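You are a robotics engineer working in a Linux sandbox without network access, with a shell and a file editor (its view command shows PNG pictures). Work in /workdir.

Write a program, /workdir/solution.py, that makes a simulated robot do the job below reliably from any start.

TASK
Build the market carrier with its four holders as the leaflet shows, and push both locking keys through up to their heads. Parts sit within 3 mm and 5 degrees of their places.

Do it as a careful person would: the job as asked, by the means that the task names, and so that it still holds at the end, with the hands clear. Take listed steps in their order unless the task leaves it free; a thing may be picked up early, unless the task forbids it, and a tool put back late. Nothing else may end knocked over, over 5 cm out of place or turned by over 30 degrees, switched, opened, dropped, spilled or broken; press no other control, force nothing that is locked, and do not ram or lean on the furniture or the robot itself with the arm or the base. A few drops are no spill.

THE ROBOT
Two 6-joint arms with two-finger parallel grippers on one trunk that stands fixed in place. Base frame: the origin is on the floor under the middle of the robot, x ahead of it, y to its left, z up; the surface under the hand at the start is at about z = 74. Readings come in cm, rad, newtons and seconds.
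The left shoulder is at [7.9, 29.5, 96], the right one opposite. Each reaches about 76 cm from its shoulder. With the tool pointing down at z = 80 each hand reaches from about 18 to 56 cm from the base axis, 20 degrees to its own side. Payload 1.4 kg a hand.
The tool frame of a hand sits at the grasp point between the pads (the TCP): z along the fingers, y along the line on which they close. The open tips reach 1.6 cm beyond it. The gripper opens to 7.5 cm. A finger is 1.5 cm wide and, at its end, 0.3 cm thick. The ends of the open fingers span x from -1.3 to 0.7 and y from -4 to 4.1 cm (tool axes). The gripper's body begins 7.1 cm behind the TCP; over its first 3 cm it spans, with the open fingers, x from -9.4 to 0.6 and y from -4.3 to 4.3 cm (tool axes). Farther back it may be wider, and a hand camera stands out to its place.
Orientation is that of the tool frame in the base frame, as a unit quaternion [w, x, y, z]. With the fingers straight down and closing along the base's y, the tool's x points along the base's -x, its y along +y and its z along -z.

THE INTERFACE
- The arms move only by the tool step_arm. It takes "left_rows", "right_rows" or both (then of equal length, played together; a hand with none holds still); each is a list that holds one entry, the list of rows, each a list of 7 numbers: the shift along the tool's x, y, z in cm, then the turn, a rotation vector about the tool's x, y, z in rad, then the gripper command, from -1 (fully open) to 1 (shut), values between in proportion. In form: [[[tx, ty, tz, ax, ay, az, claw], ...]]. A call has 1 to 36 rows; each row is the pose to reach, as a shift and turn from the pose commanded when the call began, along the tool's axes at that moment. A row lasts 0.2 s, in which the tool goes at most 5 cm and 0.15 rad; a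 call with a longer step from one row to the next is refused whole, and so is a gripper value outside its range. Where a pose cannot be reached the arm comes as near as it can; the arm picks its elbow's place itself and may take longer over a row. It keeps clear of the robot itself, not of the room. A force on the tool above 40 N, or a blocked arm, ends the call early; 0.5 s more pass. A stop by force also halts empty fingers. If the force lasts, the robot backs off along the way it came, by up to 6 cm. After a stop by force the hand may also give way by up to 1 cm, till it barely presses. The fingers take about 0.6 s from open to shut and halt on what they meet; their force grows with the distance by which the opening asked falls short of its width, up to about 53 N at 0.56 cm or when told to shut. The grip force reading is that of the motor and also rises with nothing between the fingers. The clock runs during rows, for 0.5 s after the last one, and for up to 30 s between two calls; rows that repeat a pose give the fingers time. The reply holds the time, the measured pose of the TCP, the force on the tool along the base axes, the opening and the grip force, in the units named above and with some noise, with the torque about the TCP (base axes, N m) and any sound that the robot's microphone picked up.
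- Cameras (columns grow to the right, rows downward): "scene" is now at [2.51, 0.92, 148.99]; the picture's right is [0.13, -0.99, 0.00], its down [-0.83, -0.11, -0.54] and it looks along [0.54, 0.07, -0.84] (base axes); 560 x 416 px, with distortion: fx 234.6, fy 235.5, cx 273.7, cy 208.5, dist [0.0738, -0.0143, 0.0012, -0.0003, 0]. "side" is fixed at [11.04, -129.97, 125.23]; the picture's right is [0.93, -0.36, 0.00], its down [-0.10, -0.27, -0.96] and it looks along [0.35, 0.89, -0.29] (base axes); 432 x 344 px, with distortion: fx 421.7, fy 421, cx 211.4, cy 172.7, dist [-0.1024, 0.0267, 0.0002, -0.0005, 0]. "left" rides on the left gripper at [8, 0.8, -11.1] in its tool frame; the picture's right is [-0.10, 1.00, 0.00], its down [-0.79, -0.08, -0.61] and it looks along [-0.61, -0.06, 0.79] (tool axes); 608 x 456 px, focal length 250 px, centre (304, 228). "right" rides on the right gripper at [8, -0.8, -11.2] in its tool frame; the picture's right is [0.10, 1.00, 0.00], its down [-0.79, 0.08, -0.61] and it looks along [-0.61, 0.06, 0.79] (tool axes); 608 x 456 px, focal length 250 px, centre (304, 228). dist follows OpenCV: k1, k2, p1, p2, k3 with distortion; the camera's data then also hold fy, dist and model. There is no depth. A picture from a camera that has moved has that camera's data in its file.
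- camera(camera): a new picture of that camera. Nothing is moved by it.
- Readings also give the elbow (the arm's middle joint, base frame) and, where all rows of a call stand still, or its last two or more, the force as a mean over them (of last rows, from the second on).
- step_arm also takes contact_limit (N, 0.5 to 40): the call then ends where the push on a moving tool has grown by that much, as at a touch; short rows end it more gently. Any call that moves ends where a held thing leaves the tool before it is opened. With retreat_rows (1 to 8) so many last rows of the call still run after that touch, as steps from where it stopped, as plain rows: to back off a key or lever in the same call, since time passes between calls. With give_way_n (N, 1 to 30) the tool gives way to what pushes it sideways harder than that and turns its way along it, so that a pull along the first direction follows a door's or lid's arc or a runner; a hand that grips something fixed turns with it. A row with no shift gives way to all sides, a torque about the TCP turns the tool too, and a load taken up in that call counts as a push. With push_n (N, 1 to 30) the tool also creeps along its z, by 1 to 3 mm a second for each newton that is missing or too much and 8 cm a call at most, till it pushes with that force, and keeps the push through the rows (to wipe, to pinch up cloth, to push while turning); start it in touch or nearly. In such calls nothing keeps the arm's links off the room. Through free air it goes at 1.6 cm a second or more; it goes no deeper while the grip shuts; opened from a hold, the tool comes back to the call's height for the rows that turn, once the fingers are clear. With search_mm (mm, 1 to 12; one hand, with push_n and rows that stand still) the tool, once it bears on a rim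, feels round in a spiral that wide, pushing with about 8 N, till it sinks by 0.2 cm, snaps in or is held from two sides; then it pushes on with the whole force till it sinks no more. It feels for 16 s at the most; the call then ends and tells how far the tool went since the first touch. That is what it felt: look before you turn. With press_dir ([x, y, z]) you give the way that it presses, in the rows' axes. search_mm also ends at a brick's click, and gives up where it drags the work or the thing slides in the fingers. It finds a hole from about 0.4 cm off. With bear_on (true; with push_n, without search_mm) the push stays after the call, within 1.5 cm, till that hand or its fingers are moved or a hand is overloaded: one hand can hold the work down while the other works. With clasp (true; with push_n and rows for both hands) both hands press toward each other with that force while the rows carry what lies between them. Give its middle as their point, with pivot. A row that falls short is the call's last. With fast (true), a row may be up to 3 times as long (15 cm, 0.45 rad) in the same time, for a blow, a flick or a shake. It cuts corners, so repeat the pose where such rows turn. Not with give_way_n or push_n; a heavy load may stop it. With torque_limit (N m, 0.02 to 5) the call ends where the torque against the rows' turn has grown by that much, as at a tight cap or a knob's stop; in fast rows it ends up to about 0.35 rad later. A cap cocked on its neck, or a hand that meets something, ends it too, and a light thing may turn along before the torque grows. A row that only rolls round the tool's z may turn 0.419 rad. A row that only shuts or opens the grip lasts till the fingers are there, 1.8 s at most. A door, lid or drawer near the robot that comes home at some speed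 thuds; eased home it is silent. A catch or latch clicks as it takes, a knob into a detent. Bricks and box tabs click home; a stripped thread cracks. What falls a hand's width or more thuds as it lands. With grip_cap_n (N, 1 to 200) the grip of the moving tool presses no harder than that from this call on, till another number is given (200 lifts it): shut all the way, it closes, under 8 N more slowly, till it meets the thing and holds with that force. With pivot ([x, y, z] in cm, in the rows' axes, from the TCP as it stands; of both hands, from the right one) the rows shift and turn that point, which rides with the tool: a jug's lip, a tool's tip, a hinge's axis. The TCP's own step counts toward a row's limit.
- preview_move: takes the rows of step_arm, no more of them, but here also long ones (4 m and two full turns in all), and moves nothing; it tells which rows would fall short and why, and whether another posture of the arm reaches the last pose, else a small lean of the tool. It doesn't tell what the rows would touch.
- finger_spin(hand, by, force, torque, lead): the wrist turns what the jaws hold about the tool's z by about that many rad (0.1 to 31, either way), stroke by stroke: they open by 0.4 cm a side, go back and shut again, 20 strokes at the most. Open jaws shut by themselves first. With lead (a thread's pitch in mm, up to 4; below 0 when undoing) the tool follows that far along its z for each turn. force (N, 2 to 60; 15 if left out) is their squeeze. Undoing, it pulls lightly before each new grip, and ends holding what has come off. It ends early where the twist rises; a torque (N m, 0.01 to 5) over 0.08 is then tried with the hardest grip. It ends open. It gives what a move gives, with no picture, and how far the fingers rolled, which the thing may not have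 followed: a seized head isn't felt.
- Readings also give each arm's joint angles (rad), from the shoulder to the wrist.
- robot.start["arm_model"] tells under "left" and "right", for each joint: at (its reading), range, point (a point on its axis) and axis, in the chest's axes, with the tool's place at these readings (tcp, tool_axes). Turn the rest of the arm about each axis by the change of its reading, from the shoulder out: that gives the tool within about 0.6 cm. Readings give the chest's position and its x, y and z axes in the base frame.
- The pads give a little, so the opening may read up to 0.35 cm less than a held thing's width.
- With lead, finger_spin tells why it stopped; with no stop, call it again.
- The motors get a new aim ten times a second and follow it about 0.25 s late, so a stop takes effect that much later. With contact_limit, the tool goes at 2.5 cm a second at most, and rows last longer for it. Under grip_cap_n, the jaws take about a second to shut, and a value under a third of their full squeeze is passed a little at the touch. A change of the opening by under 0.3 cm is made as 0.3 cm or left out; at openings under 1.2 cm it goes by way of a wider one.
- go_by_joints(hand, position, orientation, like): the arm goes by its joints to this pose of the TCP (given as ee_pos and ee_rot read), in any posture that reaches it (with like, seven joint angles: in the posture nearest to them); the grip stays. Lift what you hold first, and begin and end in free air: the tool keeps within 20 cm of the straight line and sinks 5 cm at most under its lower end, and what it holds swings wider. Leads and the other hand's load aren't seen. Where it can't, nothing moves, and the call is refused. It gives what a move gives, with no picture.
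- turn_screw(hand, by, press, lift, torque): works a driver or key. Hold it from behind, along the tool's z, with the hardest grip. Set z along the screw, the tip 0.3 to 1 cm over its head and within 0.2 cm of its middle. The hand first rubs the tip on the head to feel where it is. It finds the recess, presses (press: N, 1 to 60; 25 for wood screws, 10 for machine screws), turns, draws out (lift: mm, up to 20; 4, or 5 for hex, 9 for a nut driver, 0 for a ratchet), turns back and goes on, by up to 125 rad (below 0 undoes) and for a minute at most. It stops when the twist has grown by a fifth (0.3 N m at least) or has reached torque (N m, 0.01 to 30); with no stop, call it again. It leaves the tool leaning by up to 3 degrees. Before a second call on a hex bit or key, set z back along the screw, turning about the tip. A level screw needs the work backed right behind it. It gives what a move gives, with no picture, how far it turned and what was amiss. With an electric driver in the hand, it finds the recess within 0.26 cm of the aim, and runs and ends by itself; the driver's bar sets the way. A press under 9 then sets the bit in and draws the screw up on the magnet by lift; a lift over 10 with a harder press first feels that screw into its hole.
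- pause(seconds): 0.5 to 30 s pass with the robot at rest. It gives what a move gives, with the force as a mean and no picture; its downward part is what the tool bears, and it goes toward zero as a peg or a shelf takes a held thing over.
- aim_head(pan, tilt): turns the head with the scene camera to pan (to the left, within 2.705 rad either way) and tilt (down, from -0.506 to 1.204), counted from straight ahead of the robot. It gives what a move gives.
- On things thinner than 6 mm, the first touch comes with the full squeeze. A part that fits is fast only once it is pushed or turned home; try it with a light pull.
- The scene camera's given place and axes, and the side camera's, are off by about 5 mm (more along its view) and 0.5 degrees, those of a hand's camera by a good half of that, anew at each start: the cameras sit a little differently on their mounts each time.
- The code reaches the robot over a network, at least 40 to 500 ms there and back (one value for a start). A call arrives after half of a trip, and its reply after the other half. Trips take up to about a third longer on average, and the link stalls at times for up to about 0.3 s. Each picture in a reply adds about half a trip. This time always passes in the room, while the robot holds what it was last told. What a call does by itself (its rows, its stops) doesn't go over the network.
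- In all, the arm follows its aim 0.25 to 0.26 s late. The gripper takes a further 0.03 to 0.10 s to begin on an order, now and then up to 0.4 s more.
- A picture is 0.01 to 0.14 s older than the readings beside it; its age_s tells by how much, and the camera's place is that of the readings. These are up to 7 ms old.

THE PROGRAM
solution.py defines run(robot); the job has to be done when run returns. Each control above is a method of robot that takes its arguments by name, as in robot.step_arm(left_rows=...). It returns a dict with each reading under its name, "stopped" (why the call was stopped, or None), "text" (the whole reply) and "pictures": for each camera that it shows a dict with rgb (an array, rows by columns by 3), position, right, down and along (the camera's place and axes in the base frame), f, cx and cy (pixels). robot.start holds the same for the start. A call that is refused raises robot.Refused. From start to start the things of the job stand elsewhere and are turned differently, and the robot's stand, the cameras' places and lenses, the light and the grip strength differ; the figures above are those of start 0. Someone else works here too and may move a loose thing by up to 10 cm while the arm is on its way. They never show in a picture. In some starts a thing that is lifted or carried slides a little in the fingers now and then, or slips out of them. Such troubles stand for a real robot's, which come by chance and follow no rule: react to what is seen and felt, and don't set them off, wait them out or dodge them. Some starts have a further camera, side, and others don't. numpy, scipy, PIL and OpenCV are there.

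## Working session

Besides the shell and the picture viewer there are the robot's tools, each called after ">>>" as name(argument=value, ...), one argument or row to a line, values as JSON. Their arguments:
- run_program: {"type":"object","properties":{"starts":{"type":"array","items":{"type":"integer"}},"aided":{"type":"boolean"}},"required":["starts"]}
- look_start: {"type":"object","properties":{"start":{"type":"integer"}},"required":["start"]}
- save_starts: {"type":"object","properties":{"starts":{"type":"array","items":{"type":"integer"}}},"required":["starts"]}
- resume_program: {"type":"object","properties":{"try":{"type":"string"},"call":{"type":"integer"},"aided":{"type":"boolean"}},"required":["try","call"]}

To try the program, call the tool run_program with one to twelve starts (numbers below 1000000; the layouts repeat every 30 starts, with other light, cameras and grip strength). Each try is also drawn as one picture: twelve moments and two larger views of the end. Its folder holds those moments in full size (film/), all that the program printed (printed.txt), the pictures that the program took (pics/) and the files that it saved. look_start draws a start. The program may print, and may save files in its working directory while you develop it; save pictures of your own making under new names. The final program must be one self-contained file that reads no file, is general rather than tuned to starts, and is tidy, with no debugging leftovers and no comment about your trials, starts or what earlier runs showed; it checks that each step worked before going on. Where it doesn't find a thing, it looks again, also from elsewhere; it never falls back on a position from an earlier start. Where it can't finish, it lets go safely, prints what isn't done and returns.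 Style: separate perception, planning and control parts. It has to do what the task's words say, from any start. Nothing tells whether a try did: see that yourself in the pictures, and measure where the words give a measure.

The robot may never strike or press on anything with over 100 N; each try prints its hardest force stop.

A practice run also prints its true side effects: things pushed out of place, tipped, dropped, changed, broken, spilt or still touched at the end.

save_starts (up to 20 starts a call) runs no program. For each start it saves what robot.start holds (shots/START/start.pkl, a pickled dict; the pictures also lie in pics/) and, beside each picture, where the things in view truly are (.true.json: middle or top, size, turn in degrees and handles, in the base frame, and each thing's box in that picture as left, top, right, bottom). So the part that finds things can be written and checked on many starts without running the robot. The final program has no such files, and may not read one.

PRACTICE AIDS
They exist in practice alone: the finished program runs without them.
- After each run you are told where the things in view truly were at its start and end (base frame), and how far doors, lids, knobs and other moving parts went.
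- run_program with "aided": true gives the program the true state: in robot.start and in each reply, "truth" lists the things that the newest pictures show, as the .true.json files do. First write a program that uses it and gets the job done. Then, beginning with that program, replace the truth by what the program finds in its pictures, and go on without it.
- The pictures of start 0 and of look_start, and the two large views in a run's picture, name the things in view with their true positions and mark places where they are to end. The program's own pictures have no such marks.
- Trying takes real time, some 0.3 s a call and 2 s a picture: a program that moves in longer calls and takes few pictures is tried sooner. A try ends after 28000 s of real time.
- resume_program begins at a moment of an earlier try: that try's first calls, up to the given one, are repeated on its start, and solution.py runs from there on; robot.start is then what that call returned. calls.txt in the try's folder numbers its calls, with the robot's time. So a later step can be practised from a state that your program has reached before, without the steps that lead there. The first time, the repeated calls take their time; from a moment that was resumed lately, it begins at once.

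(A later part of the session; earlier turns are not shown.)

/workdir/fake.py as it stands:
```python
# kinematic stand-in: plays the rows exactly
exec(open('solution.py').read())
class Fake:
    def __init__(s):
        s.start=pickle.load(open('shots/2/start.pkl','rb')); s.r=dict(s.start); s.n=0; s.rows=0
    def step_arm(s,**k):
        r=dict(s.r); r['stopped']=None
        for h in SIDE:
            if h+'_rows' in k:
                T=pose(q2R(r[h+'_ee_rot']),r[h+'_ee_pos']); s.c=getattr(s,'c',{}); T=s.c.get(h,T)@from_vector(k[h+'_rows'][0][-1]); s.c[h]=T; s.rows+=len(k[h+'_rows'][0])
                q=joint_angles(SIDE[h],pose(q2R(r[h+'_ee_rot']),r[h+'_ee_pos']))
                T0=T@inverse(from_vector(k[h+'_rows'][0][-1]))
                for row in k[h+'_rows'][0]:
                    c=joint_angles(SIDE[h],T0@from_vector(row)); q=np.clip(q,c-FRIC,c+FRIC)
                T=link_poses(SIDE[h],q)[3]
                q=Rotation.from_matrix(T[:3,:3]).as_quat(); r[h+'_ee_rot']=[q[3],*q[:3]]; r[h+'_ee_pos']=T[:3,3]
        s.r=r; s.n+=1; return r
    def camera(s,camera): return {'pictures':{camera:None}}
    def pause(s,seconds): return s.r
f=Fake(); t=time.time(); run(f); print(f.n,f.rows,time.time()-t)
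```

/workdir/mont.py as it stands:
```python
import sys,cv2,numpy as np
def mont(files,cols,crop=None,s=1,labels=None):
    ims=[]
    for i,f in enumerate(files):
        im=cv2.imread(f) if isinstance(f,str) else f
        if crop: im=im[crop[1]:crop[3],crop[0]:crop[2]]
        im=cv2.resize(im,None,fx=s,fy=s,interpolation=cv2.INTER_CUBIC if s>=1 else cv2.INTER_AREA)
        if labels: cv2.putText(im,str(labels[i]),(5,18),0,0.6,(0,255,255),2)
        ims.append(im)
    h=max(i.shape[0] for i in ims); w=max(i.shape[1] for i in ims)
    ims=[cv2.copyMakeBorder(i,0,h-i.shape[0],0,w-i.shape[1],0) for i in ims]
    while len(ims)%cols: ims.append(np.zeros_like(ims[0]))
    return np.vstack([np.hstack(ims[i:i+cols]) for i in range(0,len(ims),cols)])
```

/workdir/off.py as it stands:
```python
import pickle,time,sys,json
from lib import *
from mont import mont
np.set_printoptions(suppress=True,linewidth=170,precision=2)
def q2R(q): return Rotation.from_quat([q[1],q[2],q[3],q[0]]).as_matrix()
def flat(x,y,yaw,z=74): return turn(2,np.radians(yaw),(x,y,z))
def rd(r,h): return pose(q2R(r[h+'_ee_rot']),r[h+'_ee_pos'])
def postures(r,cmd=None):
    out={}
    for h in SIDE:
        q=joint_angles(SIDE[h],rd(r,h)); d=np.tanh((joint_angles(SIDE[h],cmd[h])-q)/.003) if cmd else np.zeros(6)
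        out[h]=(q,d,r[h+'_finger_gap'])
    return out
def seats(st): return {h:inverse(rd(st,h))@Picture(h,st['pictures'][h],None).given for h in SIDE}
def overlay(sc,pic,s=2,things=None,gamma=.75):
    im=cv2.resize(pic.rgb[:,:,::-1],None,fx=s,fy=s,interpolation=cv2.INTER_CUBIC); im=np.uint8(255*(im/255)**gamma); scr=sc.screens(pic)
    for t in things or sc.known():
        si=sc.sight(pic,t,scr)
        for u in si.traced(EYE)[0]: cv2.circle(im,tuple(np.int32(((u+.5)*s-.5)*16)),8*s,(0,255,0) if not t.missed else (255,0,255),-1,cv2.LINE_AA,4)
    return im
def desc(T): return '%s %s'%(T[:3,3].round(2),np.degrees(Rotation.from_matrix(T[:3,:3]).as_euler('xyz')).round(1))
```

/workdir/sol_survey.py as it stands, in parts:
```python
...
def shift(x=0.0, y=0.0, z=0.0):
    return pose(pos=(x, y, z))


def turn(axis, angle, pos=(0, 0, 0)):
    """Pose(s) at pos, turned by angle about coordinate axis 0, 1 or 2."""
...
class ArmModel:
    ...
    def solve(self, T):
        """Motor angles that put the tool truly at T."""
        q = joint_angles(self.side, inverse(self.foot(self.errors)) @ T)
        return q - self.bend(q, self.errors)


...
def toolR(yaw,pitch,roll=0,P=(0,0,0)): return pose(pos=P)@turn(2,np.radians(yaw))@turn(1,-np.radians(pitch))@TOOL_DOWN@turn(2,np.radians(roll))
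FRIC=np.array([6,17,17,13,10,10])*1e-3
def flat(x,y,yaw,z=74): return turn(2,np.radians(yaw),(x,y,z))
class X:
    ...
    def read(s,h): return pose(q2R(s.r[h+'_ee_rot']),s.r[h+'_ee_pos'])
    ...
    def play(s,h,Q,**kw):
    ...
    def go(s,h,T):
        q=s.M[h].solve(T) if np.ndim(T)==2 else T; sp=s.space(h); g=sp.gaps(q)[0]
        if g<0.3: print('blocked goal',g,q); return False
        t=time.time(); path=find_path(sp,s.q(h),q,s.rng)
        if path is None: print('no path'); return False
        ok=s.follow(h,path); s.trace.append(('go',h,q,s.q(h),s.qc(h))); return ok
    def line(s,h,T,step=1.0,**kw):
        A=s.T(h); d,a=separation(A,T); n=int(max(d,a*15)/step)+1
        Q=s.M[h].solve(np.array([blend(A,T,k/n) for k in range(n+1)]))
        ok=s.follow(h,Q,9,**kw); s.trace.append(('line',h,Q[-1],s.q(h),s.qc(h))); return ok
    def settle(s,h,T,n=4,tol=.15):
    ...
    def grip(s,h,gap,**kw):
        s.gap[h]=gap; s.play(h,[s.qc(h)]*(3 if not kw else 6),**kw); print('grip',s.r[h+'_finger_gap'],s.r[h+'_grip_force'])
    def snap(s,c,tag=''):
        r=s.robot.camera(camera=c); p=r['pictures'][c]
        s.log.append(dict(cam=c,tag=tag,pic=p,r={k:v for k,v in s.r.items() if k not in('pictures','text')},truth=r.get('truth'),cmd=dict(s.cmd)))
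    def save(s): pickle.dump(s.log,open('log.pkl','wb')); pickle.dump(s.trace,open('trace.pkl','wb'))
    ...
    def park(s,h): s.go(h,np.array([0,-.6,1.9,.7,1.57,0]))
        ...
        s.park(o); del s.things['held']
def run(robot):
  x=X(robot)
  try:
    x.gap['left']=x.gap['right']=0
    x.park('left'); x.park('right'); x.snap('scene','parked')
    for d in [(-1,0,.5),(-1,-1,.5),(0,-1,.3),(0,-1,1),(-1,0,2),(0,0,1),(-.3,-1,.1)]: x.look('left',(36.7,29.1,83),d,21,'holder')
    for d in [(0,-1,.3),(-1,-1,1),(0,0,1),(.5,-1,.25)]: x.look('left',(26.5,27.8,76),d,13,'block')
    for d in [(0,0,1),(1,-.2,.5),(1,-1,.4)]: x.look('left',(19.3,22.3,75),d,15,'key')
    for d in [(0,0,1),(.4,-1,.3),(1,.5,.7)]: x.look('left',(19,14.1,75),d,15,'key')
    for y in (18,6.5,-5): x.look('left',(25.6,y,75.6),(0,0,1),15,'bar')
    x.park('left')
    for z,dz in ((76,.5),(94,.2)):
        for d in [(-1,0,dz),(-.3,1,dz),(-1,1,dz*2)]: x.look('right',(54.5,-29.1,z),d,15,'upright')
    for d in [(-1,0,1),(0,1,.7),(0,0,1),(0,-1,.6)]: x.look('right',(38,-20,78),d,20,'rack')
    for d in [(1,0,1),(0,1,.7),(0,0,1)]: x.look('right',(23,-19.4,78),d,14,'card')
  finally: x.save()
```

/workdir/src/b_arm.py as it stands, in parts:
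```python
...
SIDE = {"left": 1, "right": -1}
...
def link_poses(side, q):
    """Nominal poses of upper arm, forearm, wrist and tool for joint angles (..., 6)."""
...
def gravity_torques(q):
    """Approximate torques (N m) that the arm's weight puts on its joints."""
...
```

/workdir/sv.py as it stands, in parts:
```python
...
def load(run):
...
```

View /workdir/v/a.png

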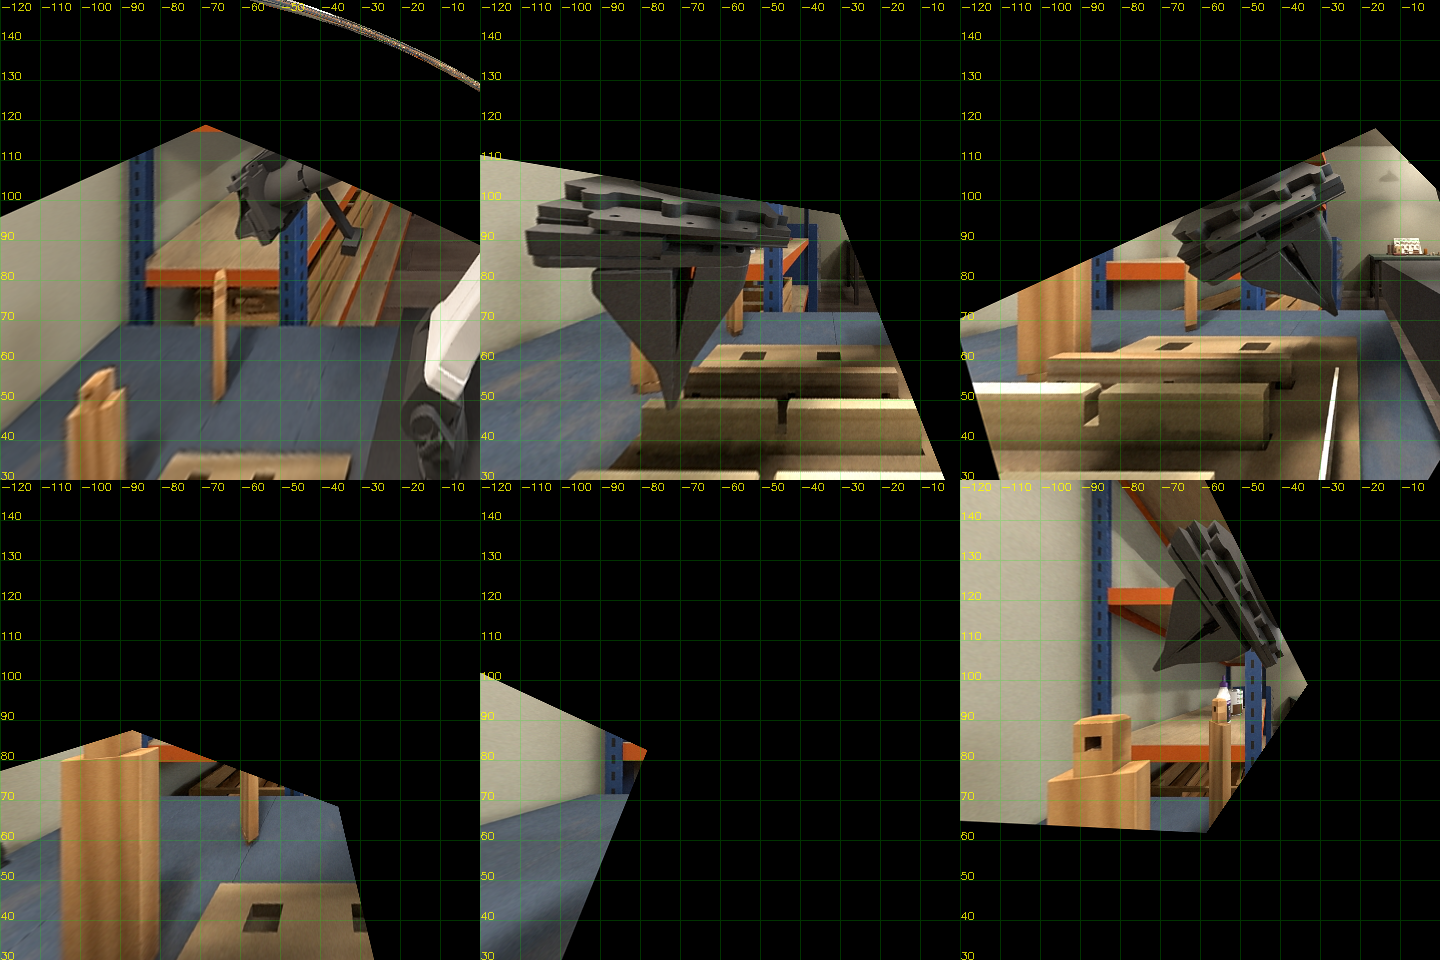

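```bash
cd /workdir; python3 - <<'E'
from off import *
tr=pickle.load(open('runs/011_start2/trace.pkl','rb'))
np.set_printoptions(precision=1)
for k,h,g,q,c in tr:
    s=SIDE[h]; d=link_poses(s,q)[3][:3,3]-link_poses(s,g)[3][:3,3]
    print(h[0],'ff',(c-g)*1e3,'lag',(c-q)*1e3,'mm',d*10,'tau',gravity_torques(g)[1:4])
E
```

```text
l ff [  6.  -17.   17.  -13.    6.9  10. ] lag [  0.9   1.    8.3 -20.6   2.1   5.1] mm [-4.8 -0.9 -0.3] tau [0.7 5.2 1.3]
r ff [ -6.  -17.   17.  -13.    4.8 -10. ] lag [ -7.7  -4.   17.7 -26.7   6.3  -8.4] mm [-4.5  0.7  1.1] tau [0.7 5.2 1.3]
l ff [  6.  17.  17. -13.  10. -10.] lag [ 11.4   4.2  12.4 -18.8  17.   -8.5] mm [-2.3  0.9 -6.1] tau [1.5 5.6 1. ]
l ff [  6.  17. -17.  13.  10.  10.] lag [  6.9  24.5 -21.   22.1  19.   14.1] mm [-0.4 -0.5 -0.2] tau [ 9.7  3.3 -0.7]
l ff [  6. -17.  17. -13. -10. -10.] lag [  6.1 -19.    2.9 -11.3 -12.7 -12.7] mm [-2.5  4.  -0.7] tau [ 7.6  1.9 -0.9]
l ff [ -6. -17. -17. -13.  10.  10.] lag [ -9.9 -29.2  -5.4 -21.1  19.9   9.3] mm [-1.  -1.9 -2.6] tau [ 7.7  2.5 -0.7]
l ff [ -6. -17.  17. -13. -10.  10.] lag [ -7.8 -22.5  14.3 -13.1 -12.4   6.8] mm [-0.9 -0.2 -2.4] tau [6.  5.  0.5]
l ff [  6.  17.  11.  13.  10. -10.] lag [  4.9  19.    5.5  10.3  14.5 -11. ] mm [-2.2  0.4 -1.1] tau [6.9 4.3 0.1]
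l ff [ -5.9  17.  -17.   13.   10.   10. ] lag [ -8.   18.8 -13.4  12.   22.1  15.9] mm [-0.7 -2.3 -0. ] tau [ 7.8  3.9 -0.2]
l ff [  5.1  17.   16.7 -13.  -10.   -9.3] lag [ -2.9   2.5   1.4 -21.3 -16.7 -11.3] mm [-8.6  4.3 -4.2] tau [3.1 2.8 0. ]
l ff [ -6.  -17.  -15.5  13.  -10.  -10. ] lag [-14.1  -7.7 -12.5   9.1 -19.  -17.8] mm [ 2.5 -0.6  2.5] tau [2.3 3.3 0.1]
l ff [  6.  17.  17. -13. -10. -10.] lag [  0.9   9.5   8.4 -18.9 -15.8 -16.3] mm [-5.1  3.8 -3.3] tau [3.6 3.1 0.5]
l ff [  6.  17. -17.  13. -10.  10.] lag [  9.2  20.2 -16.7  16.6 -12.2  11. ] mm [ 1.8  0.1 -0. ] tau [ 6.6  2.5 -0.5]
l ff [  6.  17. -17.  13.  10. -10.] lag [  7.1  10.9  -5.6  17.8   8.6 -16.6] mm [ 2.7 -2.2 -2. ] tau [ 8.4  2.3 -1. ]
l ff [ -6.  17. -17.  13.  10.  10.] lag [-6.3 18.5 -6.6 14.9 11.5 12.2] mm [ 3.3 -2.3  0.2] tau [ 9.   2.5 -1. ]
l ff [  6. -17.  17. -13. -10. -10.] lag [  3.3 -24.3  12.6 -15.2 -16.1 -17.6] mm [-2.9  2.5 -2.2] tau [ 7.1  3.  -0.2]
l ff [  6.  17. -17.  13.  10.  10.] lag [  3.1  20.5 -10.3  14.3  11.4   8. ] mm [ 1.5 -2.9  1.2] tau [ 9.3  3.  -0.9]
l ff [ -0. -17.  17. -13. -10. -10.] lag [ -1.2 -23.6   4.4  -7.4 -15.  -14.7] mm [-3.5  4.  -3.3] tau [ 7.8  2.9 -0.5]
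l ff [ -0.5 -17.   17.  -13.   10.   10. ] lag [  2.5 -21.3   9.3 -10.1  12.4  11.9] mm [-1.8  2.7 -2.6] tau [5.9 3.7 0.3]
l ff [ -6.   17.  -17.   13.   -9.8  10. ] lag [ -7.5  12.5  -7.9   9.5 -10.2  13.7] mm [ 1.5 -1.3  0.4] tau [ 6.2  3.2 -0.3]
l ff [  6.  17. -17.  13. -10.  10.] lag [  6.4  19.8 -17.5  18.6 -13.6  10.4] mm [ 1.5 -0.5  0.1] tau [ 9.3  3.4 -0.6]
l ff [ -6. -17.  17. -13.  10. -10.] lag [ -5.5  -1.3  11.1 -19.4  12.5 -16.4] mm [-4.1 -0.6  0.5] tau [0.7 5.2 1.3]
r ff [  6.   17.  -12.4 -13.   10.  -10. ] lag [  3.1  22.7 -22.  -15.7  11.8 -13.4] mm [-3.2  0.9 -0.7] tau [9.2 4.3 0.9]
r ff [  6.  17. -17. -13. -10.  10.] lag [  4.   19.7 -25.3  -5.3 -16.2  14.1] mm [-1.8 -0.3  0.3] tau [7.2 3.1 0.9]
r ff [  6.  17. -17.  13.  10. -10.] lag [  5.6  20.1  -7.9   0.7  19.4 -17.4] mm [0.8 1.5 2.1] tau [12.3  4.7  0.4]
r ff [ -6. -17.  17. -13. -10.  10.] lag [ -6.  -24.   14.9 -16.2 -16.2  10.6] mm [-1.1 -0.9 -4.6] tau [7.1 5.6 1.1]
r ff [  6.  17.  17. -13.  10.  10.] lag [ 4.6 15.9  8.1 -8.4 12.9 20.5] mm [-1.4  0.4 -3.3] tau [6.  4.6 1.1]
r ff [ -6. -17. -17.  13. -10. -10.] lag [ -9.3 -14.7 -19.7  16.5 -19.  -11.7] mm [-0.5  0.   0.7] tau [5.3 5.5 1.3]
r ff [ -6.  17.  17.  13. -10. -10.] lag [ -7.3  15.3  19.1   6.4 -20.8 -16.4] mm [-0.5 -1.1 -0.9] tau [4.5 4.6 0.6]
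r ff [  6.  17. -17.  13.  10.  10.] lag [  2.   24.  -26.3  19.6   9.5   9.4] mm [-1.3  1.1  0.3] tau [7.6 4.5 0.2]
r ff [ -6.  17. -17.  13. -10. -10.] lag [ -5.9  24.1 -14.1   8.6 -10.3 -14.4] mm [0.4 0.2 3.5] tau [10.6  4.3 -0.2]
r ff [ -6. -17.  17. -13. -10. -10.] lag [ -7.3 -12.3   8.7 -10.9 -18.1 -19.8] mm [-2.5 -1.1 -1.1] tau [ 4.9  4.1 -0. ]
r ff [ -6.  17. -17.  13.  10.  10.] lag [ -7.8  17.3 -10.8  15.4   9.7  12.2] mm [ 2.3  0.3 -0.5] tau [ 7.6  2.1 -1.1]
r ff [  6. -17.  17. -13.  10.  10.] lag [  3.  -14.6   4.4 -13.3  15.1   4.4] mm [-4.2 -0.7 -0.5] tau [ 6.1  2.9 -0.8]
r ff [  6.  17.  17. -13. -10. -10.] lag [  2.3  12.    8.6  -6.1 -15.5 -15.5] mm [-2.  -1.7 -2.6] tau [5.4 3.7 0. ]
```

```bash
cd /workdir; python3 - <<'E'
s=open('sol_survey.py').read()
s=s[:s.index('def run(robot)')]
s+='''
def run(robot):
  x=X(robot); np.set_printoptions(precision=1)
  x.gap['left']=x.gap['right']=0
  x.park('left'); x.park('right')
  for h,T in (('left',toolR(0,20,0,(42,8,84))),('right',toolR(0,0,90,(36,2,84)))):
    print(x.go(h,T)); g=x.M[h].solve(T); s=SIDE[h]
    def rep(tag):
        q=x.q(h); print(h[0],tag,'err',(q-g)*1e3,'mm',(link_poses(s,q)[3][:3,3]-link_poses(s,g)[3][:3,3])*10)
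    up=x.M[h].solve(shift(0,0,2)@T)-g; d=np.where(np.abs(up)>.02,np.sign(up),1); print(up*1e3)
    for amp,n in ((.035,1),(.035,4),(.015,1)):
        c=g-d*FRIC
        for k in range(7):
            b=g+d*(amp+FRIC)
            x.play(h,[b,b,b]+list(np.linspace(c+d*amp,c,n+1)[1:])+[c]); rep('%g %d'%(amp,n))
            if k>=1: c=c+(g-x.q(h))*(.9 if k<4 else .5)
    x.park(h)
  h='left'; F=flat(41.5,7.9,-93); x.gap[h]=2.2
  x.things.pop('bar')
  T=F@turn(2,np.pi/2)@toolR(0,25,0,(0,13.15,2.75))
  print(x.go(h,shift(0,0,5)@T)); x.line(h,shift(0,0,2)@T); x.settle(h,shift(0,0,2)@T); x.line(h,T); x.settle(h,T); x.snap(h,'rim'); x.grip(h,0); x.snap(h,'rim')
  T0=x.T(h)
  for d in (2,4,7):
    x.line(h,shift(0,-d,.2)@T0 if False else shift(d*.3,d*.0,0)@shift(0,-d,0)@T0,.5); print(x.T(h)[:3,3]-T0[:3,3],x.r[h+'_contact_force'])
  x.snap(h,'rim'); x.grip(h,2.2); x.line(h,shift(0,0,6)@x.T(h)); x.park(h); x.save()
'''
open('solution.py','w').write(s)
E
python3 fake.py | tail -12
```

```text
r 0.015 1 err [ 0. -0.  0.  0.  0.  0.] mm [-0. -0.  0.]
no path
blocked goal -2.1751856803894043 [0.3 0.3 2.1 0.2 1.6 0.1]
False
  settled 0 [-0.  0. -0.] 0.07
  settled 0 [-0.  0. -0.] 0.07
grip 7.51 0.2
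[ 0.6 -2.  -0. ] [-0.4, 0.1, 0.0]
[ 1.2 -4.  -0. ] [-0.4, 0.1, 0.0]
[ 2.1 -7.  -0. ] [-0.4, 0.1, 0.0]
grip 7.51 0.2
56 461 0.5621833801269531
```

```bash
cd /workdir; python3 - <<'E'
s=open('solution.py').read()
s=s.replace("('right',toolR(0,0,90,(36,2,84)))","('right',toolR(0,0,-90,(40,-2,84)))").replace("h='left'; F=","h='right'; F=").replace("(0,13.15,2.75)","(0,-13.15,2.75)")
s=s.replace("shift(0,-d,.2)@T0 if False else shift(d*.3,d*.0,0)@shift(0,-d,0)@T0","shift(-d,0,0)@T0").replace("(2,4,7)","(2,4,8)")
open('solution.py','w').write(s)
E
python3 fake.py | grep -v err
```

```text
True
[ -0.5 -29.4 -40.8  69.8  -0.2  -0.5]
True
[ -0.4 -15.7 -52.2  67.9   0.   -0.4]
True
  settled 0 [ 0. -0. -0.] 0.03
  settled 0 [ 0. -0. -0.] 0.03
grip 7.51 0.1
[-2.  0. -0.] [0.4, 0.2, 0.4]
[-4. -0. -0.] [0.4, 0.2, 0.4]
[-8. -0. -0.] [0.4, 0.2, 0.4]
grip 7.51 0.1
58 495 0.160139799118042
```

>>> run_program(
  starts=[2],
  aided=true,
)

```text
start 2: the program ran to its end; ended at 155 s after 67 calls; force stops 0; side effects: none; picture: runs/012_start2/film.png
truly, at the start (base frame, cm): carrier floor middle [41.5, 7.9, 74.9], turned -93.0 degrees; long divider middle [37.8, -13.1, 77.4], turned 0.0 degrees; long divider middle [37.8, -17.3, 77.4], turned 0.0 degrees; long divider middle [37.8, -21.5, 77.4], turned 0.0 degrees; cross divider middle [37.8, -25.7, 77.0], turned 0.0 degrees; carrier upright middle [54.5, -29.1, 85.3], turned 101.0 degrees; locking key middle [19.0, 14.1, 74.9], turned -51.0 degrees; carrier upright middle [50.9, -40.3, 85.3], turned -132.0 degrees; locking key middle [19.3, 22.3, 74.9], turned 97.0 degrees; handle bar middle [25.6, 6.5, 74.8], turned -90.0 degrees; stall card middle [23.0, -19.4, 77.9], turned -90.0 degrees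; seat block middle [69.3, 42.9, 75.6], turned -99.0 degrees; market holder middle [37.4, 44.7, 81.9], turned 11.0 degrees; seat block middle [26.5, 27.8, 75.6], turned -94.0 degrees; market holder middle [36.7, 29.1, 81.9], turned 0.0 degrees; seat block middle [25.5, 47.7, 75.6], turned 55.0 degrees
truly, at the end (base frame, cm): carrier floor middle [36.6, 7.1, 74.9], turned -99.0 degrees; long divider middle [37.8, -13.1, 77.4], turned 0.0 degrees; long divider middle [37.8, -17.3, 77.4], turned 0.0 degrees; long divider middle [37.8, -21.5, 77.4], turned 0.0 degrees; cross divider middle [37.8, -25.7, 77.0], turned 0.0 degrees; carrier upright middle [54.5, -29.1, 85.3], turned 101.0 degrees; locking key middle [19.0, 14.1, 74.9], turned -51.0 degrees; carrier upright middle [50.9, -40.3, 85.3], turned -132.0 degrees; locking key middle [19.3, 22.3, 74.9], turned 97.0 degrees; handle bar middle [23.9, 6.7, 74.8], turned -99.0 degrees; stall card middle [23.0, -19.4, 77.9], turned -90.0 degrees; seat block middle [69.3, 42.9, 75.6], turned -99.0 degrees; market holder middle [37.4, 44.7, 81.9], turned 11.0 degrees; seat block middle [26.5, 27.8, 75.6], turned -94.0 degrees; market holder middle [36.7, 29.1, 81.9], turned 0.0 degrees; seat block middle [25.5, 47.7, 75.6], turned 55.0 degrees
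.5  0.5]
l 0.035 4 err [ 1.4 -0.5  5.4  0.4  1.7  3.1] mm [-1.8  0.7 -1.3]
l 0.035 4 err [-2.6 -2.3 -0.8  1.4 -6.3 -6.3] mm [0.2 0.2 1. ]
l 0.035 4 err [ 5.  -1.7 -1.8  2.3  7.2  7.2] mm [-0.3 -1.2  1.1]
l 0.035 4 err [-2.1 -1.2  8.7 -8.  -4.1 -4.1] mm [-0.7  0.9 -1.6]
l 0.035 4 err [-1.2 -2.2  6.7 -6.1 -1.9  2.5] mm [-0.4  0.4 -0.7]
l 0.035 4 err [-0.4  0.2 -3.6  6.4  2.2  1. ] mm [0.  0.6 0.6]
l 0.015 1 err [ 1.7 -4.2 11.  -2.6 -0.6 -0.3] mm [-2.7  0.8 -1.2]
l 0.015 1 err [ 5.8 -3.1 15.6 -8.5  4.2  7. ] mm [-3.5 -0.1 -2.6]
l 0.015 1 err [ -5.5   4.3 -11.3   3.5  -5.3  -3.4] mm [ 2.9 -0.   1.1]
l 0.015 1 err [ 3.1  3.6  2.7 -1.2  5.8 -2. ] mm [-1.1  0.4 -2.1]
l 0.015 1 err [-7.2  3.  -3.6  4.5 -5.2 -2.5] mm [ 1.   2.1 -0.5]
l 0.015 1 err [ 2.4  1.8  8.8 -3.7 -3.7  3.2] mm [-2.9 -0.2 -3. ]
l 0.015 1 err [ 1.4  1.2 -0.2  5.5 -4.7 -1.8] mm [-1.9 -0.3 -0.7]
True
[ -0.4 -15.7 -52.2  67.9   0.   -0.4]
r 0.035 1 err [-6.3 11.8 18.2 -8.4  5.  -0. ] mm [-1.3 -6.  -8.9]
r 0.035 1 err [-6.7 15.8 13.3 -5.4  5.1 -2. ] mm [-0.9 -6.  -9.4]
r 0.035 1 err [ 2.7 -3.1  5.9 -1.5  2.6  6.5] mm [-1.5 -0.1  0. ]
r 0.035 1 err [-1.7 -0.4 -5.8  2.  -5.4 -5. ] mm [1.  0.9 1.3]
r 0.035 1 err [ 2.9 -1.   1.3 -3.   4.6  5.3] mm [-0.2  0.7  0.1]
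r 0.035 1 err [-1.   4.5 -3.9  1.1  0.7 -2.8] mm [ 0.7 -0.2 -1. ]
r 0.035 1 err [ -2.4  -8.   10.1 -10.5   2.5  -4.1] mm [ 1.5 -0.8  0.8]
r 0.035 4 err [ 0.2 17.8  1.2 -1.4  2.9 -2. ] mm [-1.3 -1.8 -7.6]
r 0.035 4 err [-1.3 17.4  0.3  1.9  0.9 -0.8] mm [-1.5 -2.4 -7.2]
r 0.035 4 err [ 1.3 -9.2 13.3 -8.6  2.6 -0.5] mm [-0.6 -0.4  0.7]
r 0.035 4 err [-0.5  8.6 -8.4  5.3 -3.3  3.1] mm [-0.3  0.3 -1.7]
r 0.035 4 err [ 0.3 -2.5  5.8 -5.8  0.6  1.3] mm [-0.1  0.  -0.4]
r 0.035 4 err [-1.5 -1.3  2.5 -3.5 -1.4 -6.1] mm [ 0.7 -0.2 -0.2]
r 0.035 4 err [-1.8  5.5 -9.8  8.  -1.3 -3.8] mm [ 0.7 -0.3  0. ]
r 0.015 1 err [-2.3  7.7  4.3  1.6  2.8  1.2] mm [-1.  -2.9 -4. ]
r 0.015 1 err [ 1.5  5.4 16.  -8.   8.7  5.1] mm [-2.2 -2.9 -5.7]
r 0.015 1 err [-0.8  6.4 -4.6 -0.1 -3.3 -5.5] mm [ 0.5  0.5 -1.8]
r 0.015 1 err [-1.8  2.1  3.7 -2.3 -1.3  3.3] mm [-0.4 -1.  -1.8]
r 0.015 1 err [ 1.3 -0.1 -3.2  4.8 -1.3 -2.1] mm [-0.6  0.4  0.8]
r 0.015 1 err [ 3.6 -7.2  6.8 -2.3  4.6  1.8] mm [-1.   0.2  1.5]
r 0.015 1 err [ 1.   0.4 -8.2  5.3  2.6 -0.8] mm [0.8 0.7 1.8]
True
  settled 2 [-0.1  0.  -0.1] 0.16
  settled 3 [-0.1  0.1 -0. ] 0.06
grip 1.13 60.0
[-0.9  0.1  0. ] [6.7, 3.0, -2.5]
[-2.8 -0.   0. ] [6.3, 2.1, -2.7]
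[-6.5 -0.3  0. ] [6.1, 1.4, -4.3]
grip 2.23 0.2
```

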